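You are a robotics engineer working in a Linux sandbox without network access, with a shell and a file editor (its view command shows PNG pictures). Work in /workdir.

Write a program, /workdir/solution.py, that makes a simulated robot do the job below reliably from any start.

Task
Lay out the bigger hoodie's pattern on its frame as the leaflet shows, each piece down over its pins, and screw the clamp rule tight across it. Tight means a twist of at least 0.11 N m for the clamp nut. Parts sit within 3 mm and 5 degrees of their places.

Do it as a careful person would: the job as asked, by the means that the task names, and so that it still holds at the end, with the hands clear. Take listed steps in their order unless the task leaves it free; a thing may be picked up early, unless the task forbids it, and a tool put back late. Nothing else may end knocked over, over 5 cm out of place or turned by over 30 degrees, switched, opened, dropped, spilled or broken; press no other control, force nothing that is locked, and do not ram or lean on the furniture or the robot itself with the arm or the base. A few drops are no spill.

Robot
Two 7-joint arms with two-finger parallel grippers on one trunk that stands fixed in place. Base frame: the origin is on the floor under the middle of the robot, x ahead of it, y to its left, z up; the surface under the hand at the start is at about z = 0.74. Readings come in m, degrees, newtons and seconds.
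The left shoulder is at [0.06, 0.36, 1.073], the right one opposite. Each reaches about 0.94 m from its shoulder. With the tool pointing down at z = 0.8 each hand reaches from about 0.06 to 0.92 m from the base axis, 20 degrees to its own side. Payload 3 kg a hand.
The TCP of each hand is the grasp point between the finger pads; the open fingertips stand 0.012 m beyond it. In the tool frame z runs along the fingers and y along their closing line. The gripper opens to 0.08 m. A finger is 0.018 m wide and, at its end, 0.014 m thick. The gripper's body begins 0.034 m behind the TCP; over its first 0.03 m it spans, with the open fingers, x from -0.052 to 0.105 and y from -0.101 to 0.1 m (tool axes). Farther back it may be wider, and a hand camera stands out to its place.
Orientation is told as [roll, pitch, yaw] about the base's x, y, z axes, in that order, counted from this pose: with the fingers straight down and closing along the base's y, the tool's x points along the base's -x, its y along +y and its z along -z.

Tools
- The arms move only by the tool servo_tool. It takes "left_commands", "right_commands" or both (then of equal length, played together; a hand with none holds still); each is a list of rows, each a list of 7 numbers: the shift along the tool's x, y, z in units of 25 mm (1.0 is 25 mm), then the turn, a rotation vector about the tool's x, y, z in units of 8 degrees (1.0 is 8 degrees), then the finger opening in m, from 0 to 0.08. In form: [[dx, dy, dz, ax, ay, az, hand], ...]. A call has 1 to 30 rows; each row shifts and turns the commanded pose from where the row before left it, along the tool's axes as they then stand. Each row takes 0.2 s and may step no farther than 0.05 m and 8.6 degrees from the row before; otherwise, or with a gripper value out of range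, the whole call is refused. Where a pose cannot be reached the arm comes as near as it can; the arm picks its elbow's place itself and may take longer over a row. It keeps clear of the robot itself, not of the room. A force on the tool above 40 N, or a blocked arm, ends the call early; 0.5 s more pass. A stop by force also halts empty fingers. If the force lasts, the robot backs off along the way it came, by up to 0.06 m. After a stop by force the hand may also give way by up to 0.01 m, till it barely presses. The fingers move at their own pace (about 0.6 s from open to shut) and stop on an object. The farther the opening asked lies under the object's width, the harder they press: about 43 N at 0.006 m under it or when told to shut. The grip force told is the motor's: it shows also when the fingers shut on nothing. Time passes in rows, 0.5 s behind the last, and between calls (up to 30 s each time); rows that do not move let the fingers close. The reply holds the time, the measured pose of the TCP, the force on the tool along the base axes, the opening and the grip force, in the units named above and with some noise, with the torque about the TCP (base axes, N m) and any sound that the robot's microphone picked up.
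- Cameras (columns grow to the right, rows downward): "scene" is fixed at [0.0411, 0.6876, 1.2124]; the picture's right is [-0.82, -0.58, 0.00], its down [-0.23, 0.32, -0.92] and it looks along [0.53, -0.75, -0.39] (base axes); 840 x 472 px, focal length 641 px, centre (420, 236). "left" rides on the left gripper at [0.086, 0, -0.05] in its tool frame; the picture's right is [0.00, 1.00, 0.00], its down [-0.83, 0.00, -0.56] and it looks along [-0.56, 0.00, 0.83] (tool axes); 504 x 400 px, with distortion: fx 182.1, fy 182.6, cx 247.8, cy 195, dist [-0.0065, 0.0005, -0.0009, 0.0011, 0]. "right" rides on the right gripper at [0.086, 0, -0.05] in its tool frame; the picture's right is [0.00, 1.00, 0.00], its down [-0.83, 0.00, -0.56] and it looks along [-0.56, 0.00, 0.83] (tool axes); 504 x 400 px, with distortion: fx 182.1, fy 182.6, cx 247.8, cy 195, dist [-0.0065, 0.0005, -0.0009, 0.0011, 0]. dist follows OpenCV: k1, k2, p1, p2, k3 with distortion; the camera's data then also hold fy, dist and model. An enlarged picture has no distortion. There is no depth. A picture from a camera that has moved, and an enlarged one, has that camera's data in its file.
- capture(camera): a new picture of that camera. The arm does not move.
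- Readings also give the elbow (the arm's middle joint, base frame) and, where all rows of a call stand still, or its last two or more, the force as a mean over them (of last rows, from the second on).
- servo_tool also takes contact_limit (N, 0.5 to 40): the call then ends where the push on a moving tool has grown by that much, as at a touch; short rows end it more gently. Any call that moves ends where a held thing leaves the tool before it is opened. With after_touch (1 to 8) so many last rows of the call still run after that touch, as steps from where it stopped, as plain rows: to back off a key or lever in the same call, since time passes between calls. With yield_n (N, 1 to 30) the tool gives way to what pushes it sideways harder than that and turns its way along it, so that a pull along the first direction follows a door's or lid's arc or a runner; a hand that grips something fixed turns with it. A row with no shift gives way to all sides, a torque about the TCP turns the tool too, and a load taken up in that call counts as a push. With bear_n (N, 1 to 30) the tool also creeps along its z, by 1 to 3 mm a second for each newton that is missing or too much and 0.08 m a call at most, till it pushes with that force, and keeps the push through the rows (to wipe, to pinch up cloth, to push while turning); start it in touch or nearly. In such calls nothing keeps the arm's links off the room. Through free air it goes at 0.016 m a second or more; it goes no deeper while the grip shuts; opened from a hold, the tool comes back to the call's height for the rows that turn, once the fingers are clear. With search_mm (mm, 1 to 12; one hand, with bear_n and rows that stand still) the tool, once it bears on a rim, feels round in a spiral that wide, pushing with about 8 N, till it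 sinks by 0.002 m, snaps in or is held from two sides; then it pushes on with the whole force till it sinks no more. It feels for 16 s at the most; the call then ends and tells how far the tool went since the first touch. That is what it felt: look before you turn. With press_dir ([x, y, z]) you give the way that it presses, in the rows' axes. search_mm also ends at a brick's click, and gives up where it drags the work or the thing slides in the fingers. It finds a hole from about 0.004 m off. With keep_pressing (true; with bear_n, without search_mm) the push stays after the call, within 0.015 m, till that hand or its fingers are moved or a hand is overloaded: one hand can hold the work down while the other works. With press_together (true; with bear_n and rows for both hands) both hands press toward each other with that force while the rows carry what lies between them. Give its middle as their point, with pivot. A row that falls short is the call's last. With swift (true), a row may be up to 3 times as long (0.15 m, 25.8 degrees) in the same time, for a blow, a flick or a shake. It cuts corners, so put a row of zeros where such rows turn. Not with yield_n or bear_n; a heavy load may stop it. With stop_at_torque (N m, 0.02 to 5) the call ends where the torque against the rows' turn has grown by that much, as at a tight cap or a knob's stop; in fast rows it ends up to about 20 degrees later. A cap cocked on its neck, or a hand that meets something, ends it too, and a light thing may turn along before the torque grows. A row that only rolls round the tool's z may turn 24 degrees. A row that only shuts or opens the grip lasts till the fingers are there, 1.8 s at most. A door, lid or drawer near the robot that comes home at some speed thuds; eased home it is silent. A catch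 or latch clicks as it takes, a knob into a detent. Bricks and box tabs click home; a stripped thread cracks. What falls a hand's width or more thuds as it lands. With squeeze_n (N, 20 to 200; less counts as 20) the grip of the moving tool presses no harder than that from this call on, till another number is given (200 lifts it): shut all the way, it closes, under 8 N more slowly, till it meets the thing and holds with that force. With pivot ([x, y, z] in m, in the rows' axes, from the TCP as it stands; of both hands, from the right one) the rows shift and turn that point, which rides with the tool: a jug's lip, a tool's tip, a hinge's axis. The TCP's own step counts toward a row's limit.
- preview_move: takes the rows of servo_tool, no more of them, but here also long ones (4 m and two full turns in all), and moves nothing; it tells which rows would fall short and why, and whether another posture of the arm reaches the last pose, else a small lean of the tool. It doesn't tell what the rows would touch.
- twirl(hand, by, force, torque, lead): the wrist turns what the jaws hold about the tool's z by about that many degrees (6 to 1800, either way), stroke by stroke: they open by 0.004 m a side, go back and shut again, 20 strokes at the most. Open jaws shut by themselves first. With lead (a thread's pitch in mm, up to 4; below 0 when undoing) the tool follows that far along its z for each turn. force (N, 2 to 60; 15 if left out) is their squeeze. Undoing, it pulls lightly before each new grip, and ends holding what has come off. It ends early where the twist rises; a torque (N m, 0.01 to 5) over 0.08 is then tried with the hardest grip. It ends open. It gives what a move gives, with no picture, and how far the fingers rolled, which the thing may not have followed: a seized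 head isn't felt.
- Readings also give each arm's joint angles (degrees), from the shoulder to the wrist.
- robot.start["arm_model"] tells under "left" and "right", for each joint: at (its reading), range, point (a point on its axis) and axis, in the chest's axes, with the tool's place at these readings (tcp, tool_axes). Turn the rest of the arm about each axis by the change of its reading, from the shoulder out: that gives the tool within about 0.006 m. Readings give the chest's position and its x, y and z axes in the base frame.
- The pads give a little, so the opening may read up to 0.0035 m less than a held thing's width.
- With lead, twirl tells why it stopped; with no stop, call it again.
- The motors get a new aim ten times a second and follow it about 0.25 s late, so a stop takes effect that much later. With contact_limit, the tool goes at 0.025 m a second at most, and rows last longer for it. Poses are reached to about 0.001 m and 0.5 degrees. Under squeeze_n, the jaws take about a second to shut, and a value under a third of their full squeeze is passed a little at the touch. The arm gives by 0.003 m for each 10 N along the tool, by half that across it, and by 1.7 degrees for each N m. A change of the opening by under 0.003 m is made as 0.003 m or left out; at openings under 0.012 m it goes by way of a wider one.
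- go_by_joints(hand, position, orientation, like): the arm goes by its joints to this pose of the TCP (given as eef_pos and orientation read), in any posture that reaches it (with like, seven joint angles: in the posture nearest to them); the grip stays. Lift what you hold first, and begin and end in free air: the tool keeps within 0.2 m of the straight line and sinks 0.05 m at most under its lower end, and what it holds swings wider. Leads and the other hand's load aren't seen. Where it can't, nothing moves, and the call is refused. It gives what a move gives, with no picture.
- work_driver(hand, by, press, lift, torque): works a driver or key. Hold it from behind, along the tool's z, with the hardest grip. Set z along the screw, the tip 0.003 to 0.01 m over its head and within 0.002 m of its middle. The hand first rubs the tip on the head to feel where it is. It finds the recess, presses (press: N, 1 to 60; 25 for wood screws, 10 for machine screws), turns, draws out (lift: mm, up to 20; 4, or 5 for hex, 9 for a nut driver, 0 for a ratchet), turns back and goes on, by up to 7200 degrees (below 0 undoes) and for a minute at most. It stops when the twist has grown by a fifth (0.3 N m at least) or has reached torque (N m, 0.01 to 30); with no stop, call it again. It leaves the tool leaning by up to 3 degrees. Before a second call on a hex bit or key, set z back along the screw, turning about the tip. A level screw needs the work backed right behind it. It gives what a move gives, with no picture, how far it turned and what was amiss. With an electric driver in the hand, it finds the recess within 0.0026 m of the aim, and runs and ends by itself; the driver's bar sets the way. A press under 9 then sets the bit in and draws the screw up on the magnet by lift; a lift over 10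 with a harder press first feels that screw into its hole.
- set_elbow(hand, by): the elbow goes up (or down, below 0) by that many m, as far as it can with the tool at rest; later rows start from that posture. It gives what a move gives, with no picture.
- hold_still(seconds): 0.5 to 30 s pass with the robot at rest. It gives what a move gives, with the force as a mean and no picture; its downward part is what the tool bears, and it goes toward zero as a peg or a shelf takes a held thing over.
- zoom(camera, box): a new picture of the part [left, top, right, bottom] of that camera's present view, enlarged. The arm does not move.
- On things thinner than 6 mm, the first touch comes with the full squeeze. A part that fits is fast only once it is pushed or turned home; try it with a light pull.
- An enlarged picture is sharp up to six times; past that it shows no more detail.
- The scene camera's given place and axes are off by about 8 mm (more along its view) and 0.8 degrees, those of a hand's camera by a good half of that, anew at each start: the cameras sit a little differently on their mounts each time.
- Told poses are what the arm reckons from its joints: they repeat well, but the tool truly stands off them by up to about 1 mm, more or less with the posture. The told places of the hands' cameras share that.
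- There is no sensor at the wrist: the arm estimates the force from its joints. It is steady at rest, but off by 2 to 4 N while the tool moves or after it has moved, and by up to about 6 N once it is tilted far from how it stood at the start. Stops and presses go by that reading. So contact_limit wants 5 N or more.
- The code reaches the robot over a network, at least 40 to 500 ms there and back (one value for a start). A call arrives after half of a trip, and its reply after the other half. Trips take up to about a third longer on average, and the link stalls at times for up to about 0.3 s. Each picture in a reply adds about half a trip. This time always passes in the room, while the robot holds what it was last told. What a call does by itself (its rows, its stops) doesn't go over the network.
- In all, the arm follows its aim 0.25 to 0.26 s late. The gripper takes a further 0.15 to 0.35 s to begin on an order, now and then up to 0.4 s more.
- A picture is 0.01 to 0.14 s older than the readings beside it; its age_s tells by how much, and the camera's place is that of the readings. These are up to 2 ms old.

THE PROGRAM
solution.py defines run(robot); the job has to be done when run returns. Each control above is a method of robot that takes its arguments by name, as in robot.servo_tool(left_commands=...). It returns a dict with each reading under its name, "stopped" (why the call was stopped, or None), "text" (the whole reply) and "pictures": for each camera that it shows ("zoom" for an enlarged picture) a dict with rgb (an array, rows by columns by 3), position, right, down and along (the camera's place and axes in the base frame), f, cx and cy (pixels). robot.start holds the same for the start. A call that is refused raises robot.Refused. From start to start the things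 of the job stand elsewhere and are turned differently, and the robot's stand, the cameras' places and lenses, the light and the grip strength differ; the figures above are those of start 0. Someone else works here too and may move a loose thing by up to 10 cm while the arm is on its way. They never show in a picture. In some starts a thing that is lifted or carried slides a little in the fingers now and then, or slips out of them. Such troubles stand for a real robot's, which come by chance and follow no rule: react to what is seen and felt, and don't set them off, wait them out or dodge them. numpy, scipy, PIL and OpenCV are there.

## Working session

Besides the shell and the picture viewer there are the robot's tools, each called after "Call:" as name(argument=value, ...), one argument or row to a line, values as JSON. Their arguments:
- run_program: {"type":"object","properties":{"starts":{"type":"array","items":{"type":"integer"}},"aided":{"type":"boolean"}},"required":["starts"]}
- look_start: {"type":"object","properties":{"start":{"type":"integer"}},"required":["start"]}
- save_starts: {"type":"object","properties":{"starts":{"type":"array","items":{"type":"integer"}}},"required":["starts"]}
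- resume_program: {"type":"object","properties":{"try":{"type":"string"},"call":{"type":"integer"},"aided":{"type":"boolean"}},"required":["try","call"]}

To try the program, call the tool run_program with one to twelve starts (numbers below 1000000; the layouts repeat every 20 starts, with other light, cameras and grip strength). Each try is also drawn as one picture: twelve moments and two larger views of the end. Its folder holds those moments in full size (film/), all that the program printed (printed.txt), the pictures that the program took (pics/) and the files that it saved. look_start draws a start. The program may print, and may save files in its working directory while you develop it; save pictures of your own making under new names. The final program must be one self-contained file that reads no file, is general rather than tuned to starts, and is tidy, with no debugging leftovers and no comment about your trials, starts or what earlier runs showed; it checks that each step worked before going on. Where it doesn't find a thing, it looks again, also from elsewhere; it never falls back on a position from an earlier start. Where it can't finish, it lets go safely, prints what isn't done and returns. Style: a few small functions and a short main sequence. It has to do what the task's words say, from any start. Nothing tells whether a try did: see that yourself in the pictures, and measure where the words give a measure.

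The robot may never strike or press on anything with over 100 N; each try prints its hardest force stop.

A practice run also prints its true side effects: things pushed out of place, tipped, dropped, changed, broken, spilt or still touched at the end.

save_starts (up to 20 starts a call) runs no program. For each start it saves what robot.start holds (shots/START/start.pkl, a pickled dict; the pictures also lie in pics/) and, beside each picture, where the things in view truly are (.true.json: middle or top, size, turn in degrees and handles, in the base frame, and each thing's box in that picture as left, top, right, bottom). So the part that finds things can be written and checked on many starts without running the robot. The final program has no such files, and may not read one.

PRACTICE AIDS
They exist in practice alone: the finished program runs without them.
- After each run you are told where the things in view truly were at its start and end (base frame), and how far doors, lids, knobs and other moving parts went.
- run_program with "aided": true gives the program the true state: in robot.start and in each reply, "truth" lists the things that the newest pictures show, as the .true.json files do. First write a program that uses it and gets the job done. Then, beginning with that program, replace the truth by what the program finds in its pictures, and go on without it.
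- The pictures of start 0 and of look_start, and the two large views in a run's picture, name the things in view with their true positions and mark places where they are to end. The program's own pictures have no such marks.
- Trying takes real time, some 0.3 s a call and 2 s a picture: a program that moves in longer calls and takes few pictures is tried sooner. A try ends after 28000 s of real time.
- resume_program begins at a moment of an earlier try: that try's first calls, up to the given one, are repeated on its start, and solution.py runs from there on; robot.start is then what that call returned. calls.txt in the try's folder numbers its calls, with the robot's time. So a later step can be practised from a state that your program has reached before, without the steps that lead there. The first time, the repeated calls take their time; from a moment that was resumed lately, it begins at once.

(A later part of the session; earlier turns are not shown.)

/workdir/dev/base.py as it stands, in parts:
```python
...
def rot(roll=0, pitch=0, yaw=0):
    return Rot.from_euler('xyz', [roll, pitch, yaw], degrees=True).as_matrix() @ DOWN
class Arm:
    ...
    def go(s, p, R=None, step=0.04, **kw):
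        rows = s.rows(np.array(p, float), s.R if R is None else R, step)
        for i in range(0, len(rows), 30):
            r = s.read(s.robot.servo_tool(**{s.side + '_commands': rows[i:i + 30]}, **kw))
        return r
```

View /workdir/tmp/a.png

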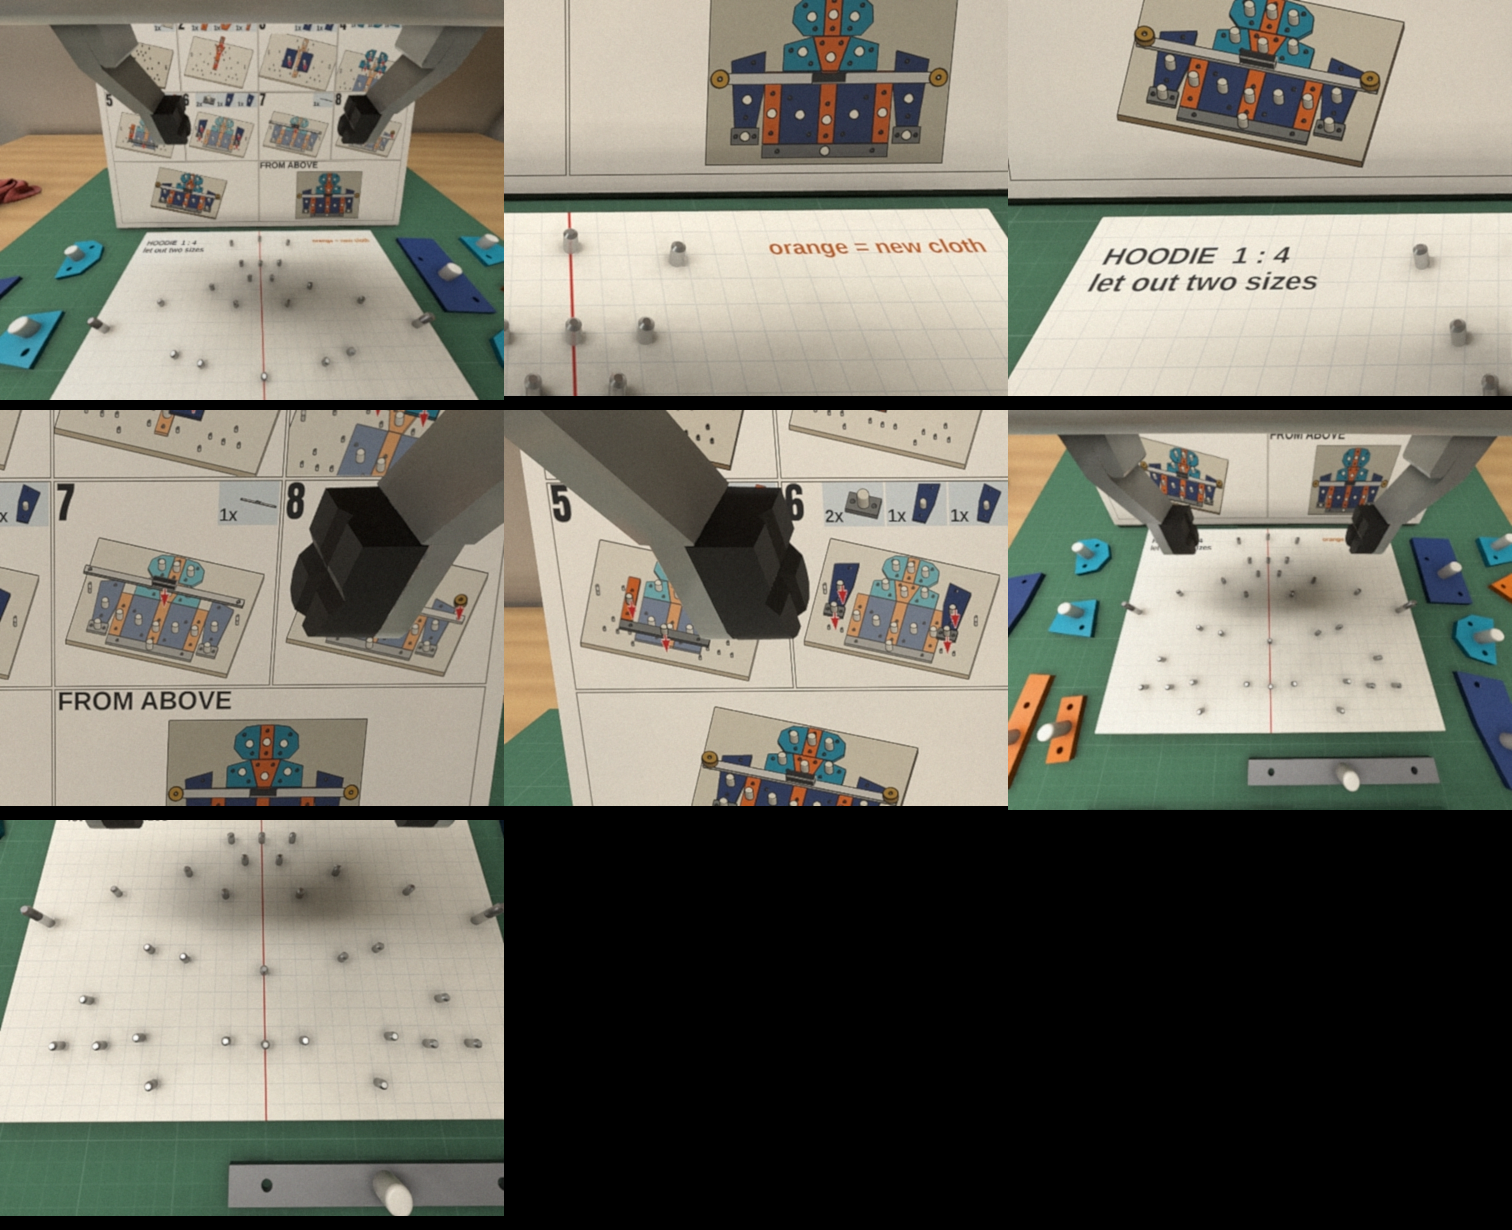

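View /workdir/runs/003_start0/film.png

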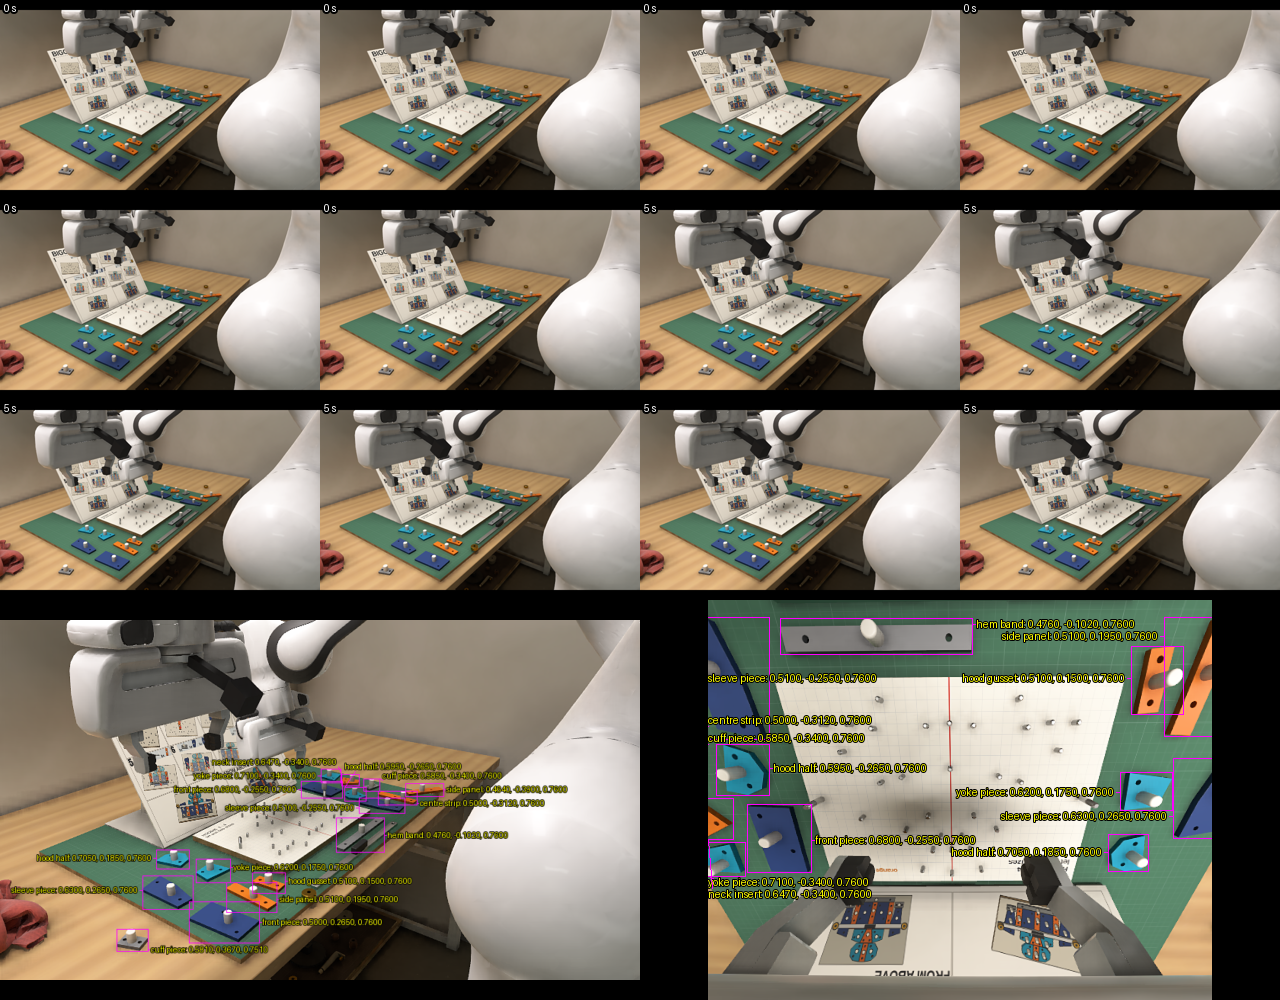

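```bash
cd /workdir; cat dev/base.py > solution.py; cat >> solution.py <<'EOF'
def run(robot):
    L, R = Arm(robot, 'left'), Arm(robot, 'right')
    out = {}
    def tiles(name, arm, x0, y0, x1, y1, w):
        h = w * 400 / 504
        pics = [robot.capture(camera=arm.side)['pictures'][arm.side]]
        for y in np.linspace(y0, y1 - h, int(np.ceil((y1 - y0) / h))):
            for x in np.linspace(x0, x1 - w, int(np.ceil((x1 - x0) / w))):
                pics.append(robot.zoom(camera=arm.side, box=[int(x), int(y), int(x + w), int(y + h)])['pictures']['zoom'])
        out[name] = dict(pics=pics, p=arm.p, R=arm.R)
    r = L.go([0.45, 0.35, 1.05], rot())
    r = R.go([0.68, -0.04, 1.06], rot(0, -45, 0))
    print(r['text'])
    tiles('leaf', R, 130, 20, 370, 260, 84)
    R.go([0.62, -0.04, 1.0], rot(0, 20, 0))
    R.go([0.62, -0.04, 0.88], rot(0, 20, 0))
    tiles('frame', R, 60, 10, 440, 290, 130)
    pickle.dump(out, open('out.pkl', 'wb'))
EOF
cat > dev/cam.py <<'EOF'
import numpy as np, cv2
def proj(pic, P):
    P = np.asarray(P, float) - np.asarray(pic['position'])
    M = np.array([pic['right'], pic['down'], pic['along']], float)
    U, _, Vt = np.linalg.svd(M); M = U @ Vt
    c = P @ M.T
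    x, y = c[..., 0] / c[..., 2], c[..., 1] / c[..., 2]
    if pic.get('dist') is not None:
        k1, k2, p1, p2, k3 = pic['dist']; r2 = x * x + y * y
        k = 1 + k1 * r2 + k2 * r2 ** 2 + k3 * r2 ** 3
        x, y = x * k + 2 * p1 * x * y + p2 * (r2 + 2 * x * x), y * k + p1 * (r2 + 2 * y * y) + 2 * p2 * x * y
    uv = np.stack([x * pic['f'] + pic['cx'], y * pic.get('fy', pic['f']) + pic['cy']], -1)
    uv[c[..., 2] <= 0] = -1e4
    return uv
def ortho(pics, o, u, v, nu, nv):
    """mosaic on plane o + i*u + j*v"""
    I, J = np.meshgrid(np.arange(nu), np.arange(nv))
    P = np.asarray(o) + I[..., None] * np.asarray(u) + J[..., None] * np.asarray(v)
    out = np.zeros((nv, nu, 3), np.uint8)
    for p in pics:
        uv = proj(p, P).astype(np.float32) - 0.5
        h, w = p['rgb'].shape[:2]
        ok = (uv[..., 0] >= 0) & (uv[..., 0] <= w - 1) & (uv[..., 1] >= 0) & (uv[..., 1] <= h - 1)
        im = cv2.remap(p['rgb'], uv[..., 0], uv[..., 1], cv2.INTER_LINEAR)
        out[ok] = im[ok]
    return out[..., ::-1].copy()
EOF
```

```text
(no output)
```

Call:
run_program(
  starts=[0],
)

```text
start 0: the program ran to its end; ended at 9 s after 27 calls; force stops 0; side effects: none; picture: runs/004_start0/film.png
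truly, at the start (base frame, m): front piece middle [0.5, 0.265, 0.76], turned -86.0 degrees; front piece middle [0.68, -0.255, 0.76], turned -93.0 degrees; yoke piece middle [0.71, -0.34, 0.76], turned -78.0 degrees; yoke piece middle [0.62, 0.175, 0.76], turned -98.0 degrees; side panel middle [0.51, 0.195, 0.76], turned -93.0 degrees; side panel middle [0.464, -0.39, 0.76], turned 142.0 degrees; sleeve piece middle [0.51, -0.255, 0.76], turned -87.0 degrees; sleeve piece middle [0.63, 0.265, 0.76], turned -94.0 degrees; cuff piece middle [0.581, 0.367, 0.751], turned -159.0 degrees; cuff piece middle [0.585, -0.34, 0.76], turned -104.0 degrees; hood half middle [0.705, 0.185, 0.76], turned -75.0 degrees; hood half middle [0.595, -0.265, 0.76], turned -110.0 degrees; centre strip middle [0.5, -0.312, 0.76], turned -90.0 degrees; neck insert middle [0.647, -0.34, 0.76], turned -65.0 degrees; hood gusset middle [0.51, 0.15, 0.76], turned -85.0 degrees; hem band middle [0.476, -0.102, 0.76], turned -90.0 degrees
truly, at the end (base frame, m): front piece middle [0.5, 0.265, 0.76], turned -86.0 degrees; front piece middle [0.68, -0.255, 0.76], turned -93.0 degrees; yoke piece middle [0.71, -0.34, 0.76], turned -78.0 degrees; yoke piece middle [0.62, 0.175, 0.76], turned -98.0 degrees; side panel middle [0.51, 0.195, 0.76], turned -93.0 degrees; side panel middle [0.464, -0.39, 0.76], turned 142.0 degrees; sleeve piece middle [0.51, -0.255, 0.76], turned -87.0 degrees; sleeve piece middle [0.63, 0.265, 0.76], turned -94.0 degrees; cuff piece middle [0.581, 0.367, 0.751], turned -159.0 degrees; cuff piece middle [0.585, -0.34, 0.76], turned -104.0 degrees; hood half middle [0.705, 0.185, 0.76], turned -75.0 degrees; hood half middle [0.595, -0.265, 0.76], turned -110.0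 degrees; centre strip middle [0.5, -0.312, 0.76], turned -90.0 degrees; neck insert middle [0.647, -0.34, 0.76], turned -65.0 degrees; hood gusset middle [0.51, 0.15, 0.76], turned -85.0 degrees; hem band middle [0.476, -0.102, 0.76], turned -90.0 degrees
time_s: 3.2
left_eef_pos: [0.4496, 0.3496, 1.0495]
left_orientation: [0.0, 0.2, 0.0]
left_ft_force: [-0.8, -0.7, 0.8]
left_ft_torque: [0.19, -0.24, 0.01]
left_gripper_width: 0.08
left_grip_force: 0.1
left_joint angles: [2.8, -26.2, -1.2, 148.7, -0.7, 57.8, 2.0]
left_elbow: [-0.0061, 0.3649, 1.393]
right_eef_pos: [0.6794, -0.0399, 1.0601]
right_orientation: [0.1, -45.2, -0.2]
right_ft_force: [1.2, 1.5, -0.5]
right_ft_torque: [-0.16, 0.02, 0.13]
right_gripper_width: 0.08
right_grip_force: 0.0
right_joint angles: [34.2, 14.7, -7.8, 112.7, -57.6, 20.3, 76.9]
right_elbow: [0.198, -0.2799, 1.358]
right joints allow a turn about the tool's z of: [40.0, -290.0]
chest position: [-0.0, 0.0001, 1.0731]
chest axes: [[1.0, 0.0, 0.0], [0.0, 1.0, 0.0], [0.0, 0.0, 1.0]]
```

```bash
cd /workdir; python3 -c "
import sys; sys.path.insert(0,'dev')
import pickle,cv2,numpy as np
from cam import *
o=pickle.load(open('runs/004_start0/out.pkl','rb'))
a=np.radians(62)
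up=np.array([np.cos(a),0,np.sin(a)]); s=0.00022
O=np.array([0.745,0.14,0.745])+up*0.31
cv2.imwrite('tmp/a.png',ortho(o['leaf']['pics'],O,[0,-s,0],-up*s,1650,1420))
s=0.00025
cv2.imwrite('tmp/b.png',ortho(o['frame']['pics'],[0.74,0.14,0.758],[0,-s,0],[-s,0,0],1440,1200))
"
```

```text
(no output)
```

View /workdir/tmp/a.png

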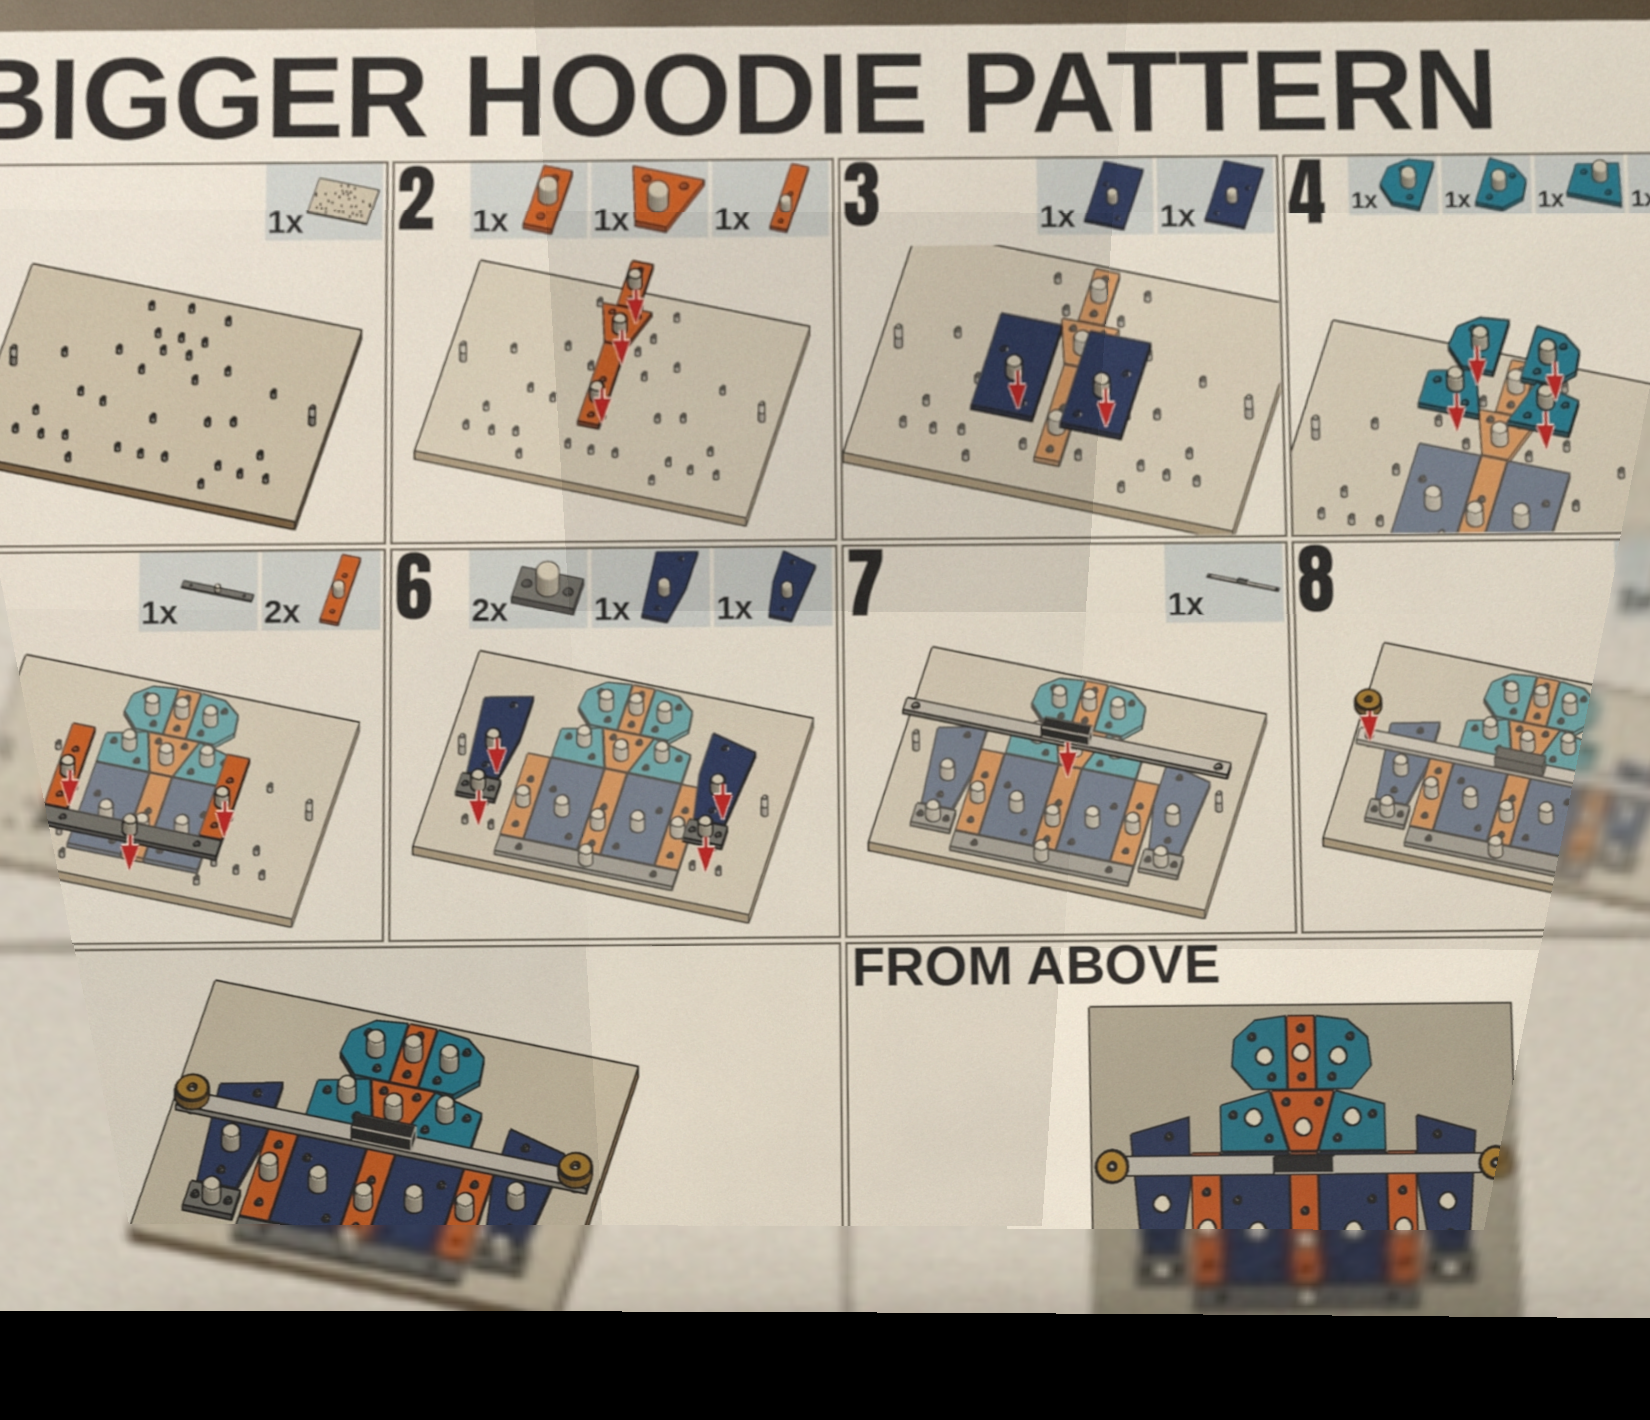

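View /workdir/tmp/b.png

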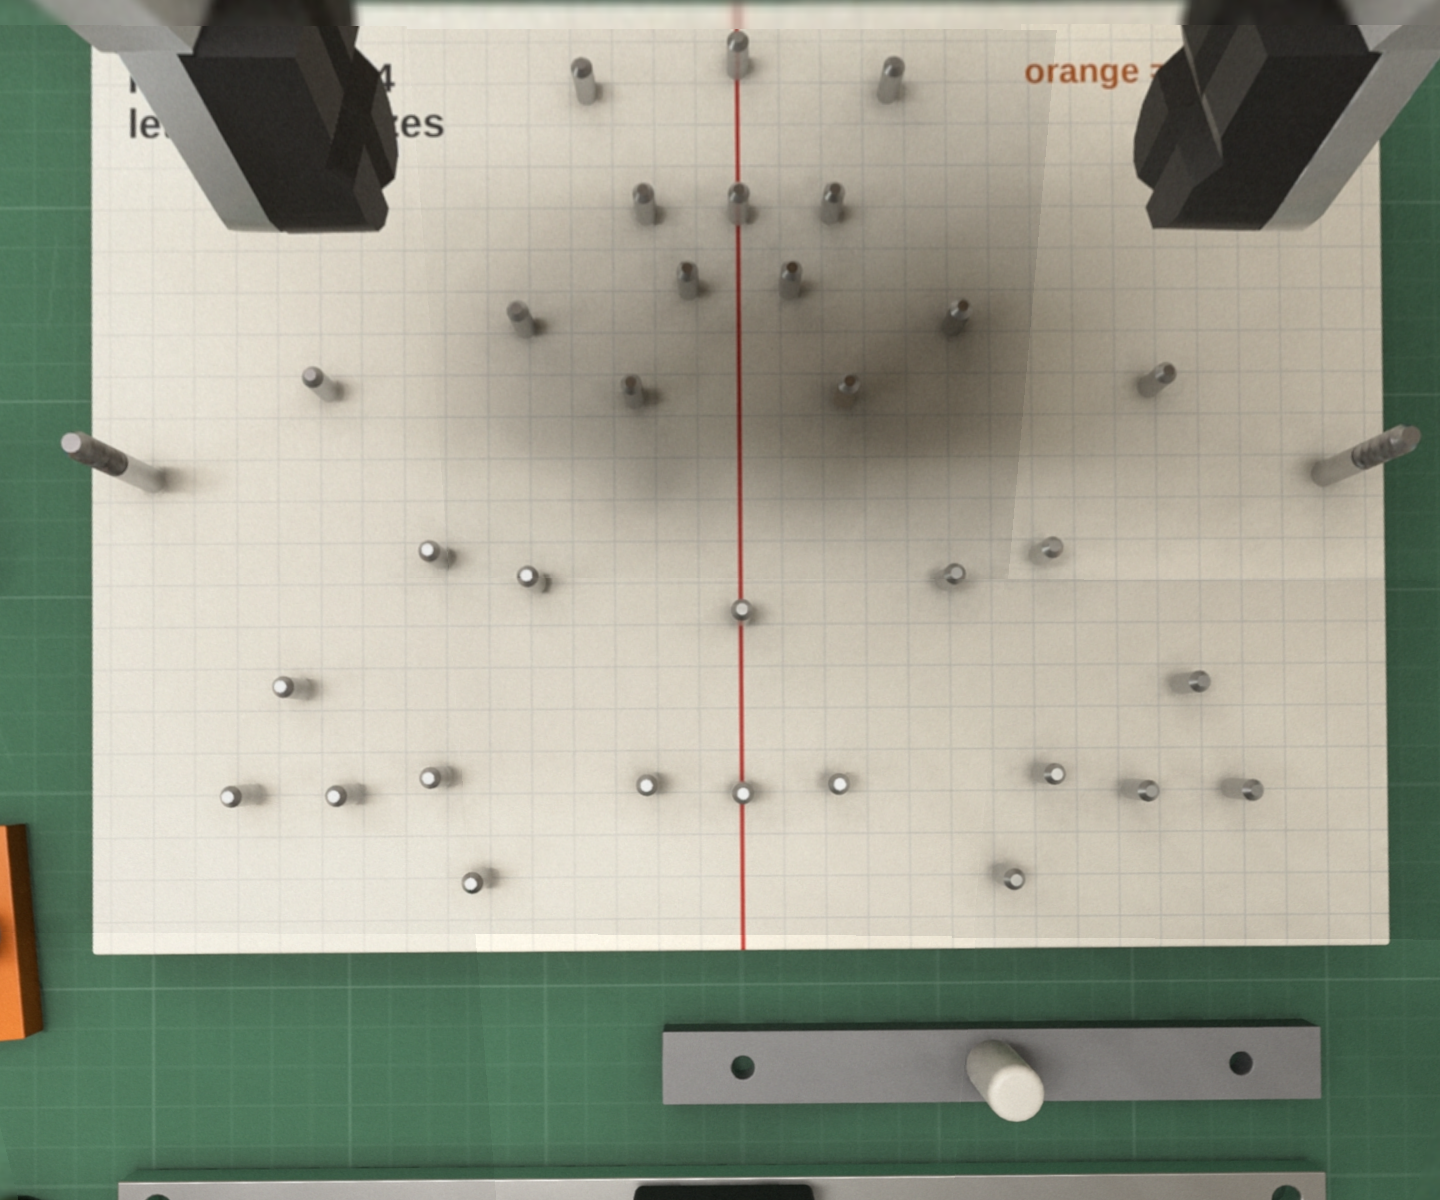

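```bash
cd /workdir
python3 -c "
import sys; sys.path.insert(0,'dev')
import pickle,cv2,numpy as np
from cam import *
st=pickle.load(open('shots/0/start.pkl','rb'))
p=st['pictures']['scene']
for uv,z in [((405,360),.75),((541,201),.75),((471,295),.76)]:
    d=np.array(p['right'])*(uv[0]-p['cx'])/p['f']+np.array(p['down'])*(uv[1]-p['cy'])/p['f']+np.array(p['along'])
    print(p['position']+d*(z-p['position'][2])/d[2])
"
cat dev/base.py dev/cam.py > solution.py; cat >> solution.py <<'EOF'
import time
def look(arm, P, r):
    cam = arm.p + arm.R @ np.array([0.086, 0, -0.05])
    pic = dict(position=cam, right=arm.R @ [0, 1, 0], down=arm.R @ [-0.829, 0, -0.559], along=arm.R @ [-0.559, 0, 0.829], f=182.1, cx=247.8, cy=195.)
    a = np.linspace(0, 6.28, 12)
    Q = np.array([[P[0] + r * np.cos(t), P[1] + r * np.sin(t), P[2] + dz] for t in a for dz in (-0.01, 0.015)])
    uv = proj(pic, Q); lo, hi = uv.min(0), uv.max(0); c = (lo + hi) / 2
    w = min(504, max(84, hi[0] - lo[0], (hi[1] - lo[1]) * 1.26)); h = w / 1.26
    x, y = np.clip(c[0] - w / 2, 0, 504 - w), np.clip(c[1] - h / 2, 0, 400 - h)
    pic = arm.robot.zoom(camera=arm.side, box=[int(x), int(y), int(x + w), int(y + h)])['pictures']['zoom']
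    pic.update(p=arm.p, R=arm.R, side=arm.side)
    return pic
def run(robot):
    L, R = Arm(robot, 'left'), Arm(robot, 'right')
    out = []
    t0 = time.time()
    T = [('frontL', .5, .265, .055), ('sideL', .51, .195, .055), ('gusset', .51, .15, .035), ('nutL', .432, .145, .02), ('yokeL', .62, .175, .04), ('sleeveL', .63, .265, .058), ('hoodL', .705, .185, .038), ('cuffL', .581, .367, .027),
         ('frontR', .68, -.255, .055), ('yokeR', .71, -.34, .04), ('neck', .647, -.34, .04), ('cuffR', .585, -.34, .027), ('hoodR', .595, -.265, .038), ('sleeveR', .51, -.255, .058), ('centre', .5, -.312, .055), ('sideR', .464, -.39, .055), ('nutR', .54, -.49, .03),
         ('hemA', .476, -.15, .04), ('hemB', .476, -.06, .045), ('ruleA', .44, -.165, .03), ('ruleB', .44, -.04, .035), ('ruleC', .44, .085, .03)]
    for name, x, y, r in T:
        arm = L if y > 0.1 else R
        if name == 'frontR': L.go([0.45, 0.40, 1.0], rot())
        if arm.p[2] > 0.95: arm.go([0.55, y, arm.p[2]], rot())
        for k, (dx, z, pitch) in enumerate([(0.064, 0.85, 20), (-0.01, 0.82, 0)]):
            if name in ('frontR', 'hoodL') and k == 0: dx = 0.03
            arm.go([x + dx, y, z], rot(0, pitch, 0)); arm.go(arm.p)
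            pic = look(arm, [x, y, 0.755], r); pic['name'] = name; out.append(pic)
    print('time', time.time() - t0)
    for arm in (R, L):
        if arm is L: R.go([0.5, -0.1, 0.95], rot()); R.go([0.45, -0.4, 1.0], rot()); L.go([0.5, 0.05, 0.95], rot())
        else: R.go([0.55, -0.04, 0.9], rot())
        for p, o in [([0.63, -0.04, 0.92], (0, 10, 0)), ([0.58, -0.04, 0.86], (0, 0, 0)), ([0.62, -0.04, 0.88], (0, 0, 60)), ([0.62, -0.04, 0.88], (0, 0, -60))]:
            arm.go(p, rot(*o)); arm.go(arm.p)
            pic = robot.capture(camera=arm.side)['pictures'][arm.side]; pic.update(p=arm.p, R=arm.R, side=arm.side, name='frame'); out.append(pic)
            for dx in (-0.045, 0.055):
                for dy in (-0.09, 0, 0.09):
                    pic = look(arm, [0.62 + dx, -0.04 + dy, 0.76], 0.065); pic['name'] = 'frame'; out.append(pic)
        arm.go([0.55, -0.04, 0.9], rot())
    for i in range(6):
        r = robot.servo_tool(left_commands=[[0, 0, 0, 0, 0, 0, 0.08]]); print(r['left_eef_pos'], r['left_orientation'])
    for i in range(6):
        r = robot.servo_tool(left_commands=[[0.02, 0, 0, 0, 0, 0.05, 0.08]]); print(r['left_eef_pos'], r['left_orientation'])
    print('time', time.time() - t0)
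    pickle.dump(out, open('out.pkl', 'wb'))
EOF
```

```text
[0.45305351 0.13752591 0.75      ]
[ 0.56994656 -0.50510617  0.75      ]
[ 0.46501431 -0.04354958  0.76      ]
```

Call:
run_program(
  starts=[0],
)

```text
start 0: the program ran to its end; ended at 156 s after 225 calls; force stops 0; side effects: none; picture: runs/005_start0/film.png
truly, at the start (base frame, m): front piece middle [0.5, 0.265, 0.76], turned -86.0 degrees; front piece middle [0.68, -0.255, 0.76], turned -93.0 degrees; yoke piece middle [0.71, -0.34, 0.76], turned -78.0 degrees; yoke piece middle [0.62, 0.175, 0.76], turned -98.0 degrees; side panel middle [0.51, 0.195, 0.76], turned -93.0 degrees; side panel middle [0.464, -0.39, 0.76], turned 142.0 degrees; sleeve piece middle [0.51, -0.255, 0.76], turned -87.0 degrees; sleeve piece middle [0.63, 0.265, 0.76], turned -94.0 degrees; cuff piece middle [0.581, 0.367, 0.751], turned -159.0 degrees; cuff piece middle [0.585, -0.34, 0.76], turned -104.0 degrees; hood half middle [0.705, 0.185, 0.76], turned -75.0 degrees; hood half middle [0.595, -0.265, 0.76], turned -110.0 degrees; centre strip middle [0.5, -0.312, 0.76], turned -90.0 degrees; neck insert middle [0.647, -0.34, 0.76], turned -65.0 degrees; hood gusset middle [0.51, 0.15, 0.76], turned -85.0 degrees; hem band middle [0.476, -0.102, 0.76], turned -90.0 degrees
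truly, at the end (base frame, m): front piece middle [0.5, 0.265, 0.76], turned -86.0 degrees; front piece middle [0.68, -0.255, 0.76], turned -93.0 degrees; yoke piece middle [0.71, -0.34, 0.76], turned -78.0 degrees; yoke piece middle [0.641, 0.153, 0.76], turned -98.0 degrees; side panel middle [0.51, 0.195, 0.76], turned -93.0 degrees; side panel middle [0.464, -0.39, 0.76], turned 142.0 degrees; sleeve piece middle [0.51, -0.255, 0.76], turned -87.0 degrees; sleeve piece middle [0.63, 0.265, 0.76], turned -94.0 degrees; cuff piece middle [0.581, 0.367, 0.751], turned -159.0 degrees; cuff piece middle [0.585, -0.34, 0.76], turned -104.0 degrees; hood half middle [0.705, 0.185, 0.76], turned -75.0 degrees; hood half middle [0.595, -0.265, 0.76], turned -110.0 degrees; centre strip middle [0.5, -0.312, 0.76], turned -90.0 degrees; neck insert middle [0.647, -0.34, 0.76], turned -65.0 degrees; hood gusset middle [0.51, 0.15, 0.76], turned -85.0 degrees; hem band middle [0.476, -0.102, 0.76], turned -90.0 degrees
time 85.51711750030518
[0.5506, -0.0394, 0.8992] [0.1, -0.1, 0.0]
[0.5506, -0.0394, 0.8992] [0.1, -0.1, 0.0]
[0.5506, -0.0394, 0.8992] [0.1, -0.1, 0.0]
[0.5506, -0.0394, 0.8992] [0.1, -0.1, 0.0]
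[0.5506, -0.0394, 0.8992] [0.1, -0.1, 0.0]
[0.5506, -0.0394, 0.8992] [0.1, -0.1, 0.0]
[0.5507, -0.0393, 0.8993] [0.1, -0.1, -0.5]
[0.5493, -0.0399, 0.8991] [0.1, -0.1, -1.0]
[0.5488, -0.0391, 0.8993] [0.1, -0.1, -1.0]
[0.5489, -0.0391, 0.8993] [0.1, -0.1, -1.5]
[0.5478, -0.0398, 0.8989] [0.1, -0.1, -2.0]
[0.5473, -0.0388, 0.899] [0.1, -0.1, -2.5]
time 136.17045164108276
```

```bash
cd /workdir; cp runs/005_start0/out.pkl dev/data0.pkl; python3 -c "
import pickle,cv2,numpy as np
o=pickle.load(open('dev/data0.pkl','rb'))
ims=[]
for p in o[:44]:
    im=cv2.resize(p['rgb'][::-1,::-1,::-1],(252,198),interpolation=cv2.INTER_AREA); cv2.putText(im,p['name'],(3,14),0,.5,(0,0,255),1); ims.append(im)
ims+= [ims[0]*0]*4
cv2.imwrite('tmp/a.png',np.vstack([np.hstack(ims[i:i+6]) for i in range(0,48,6)]))
"
```

```text
(no output)
```

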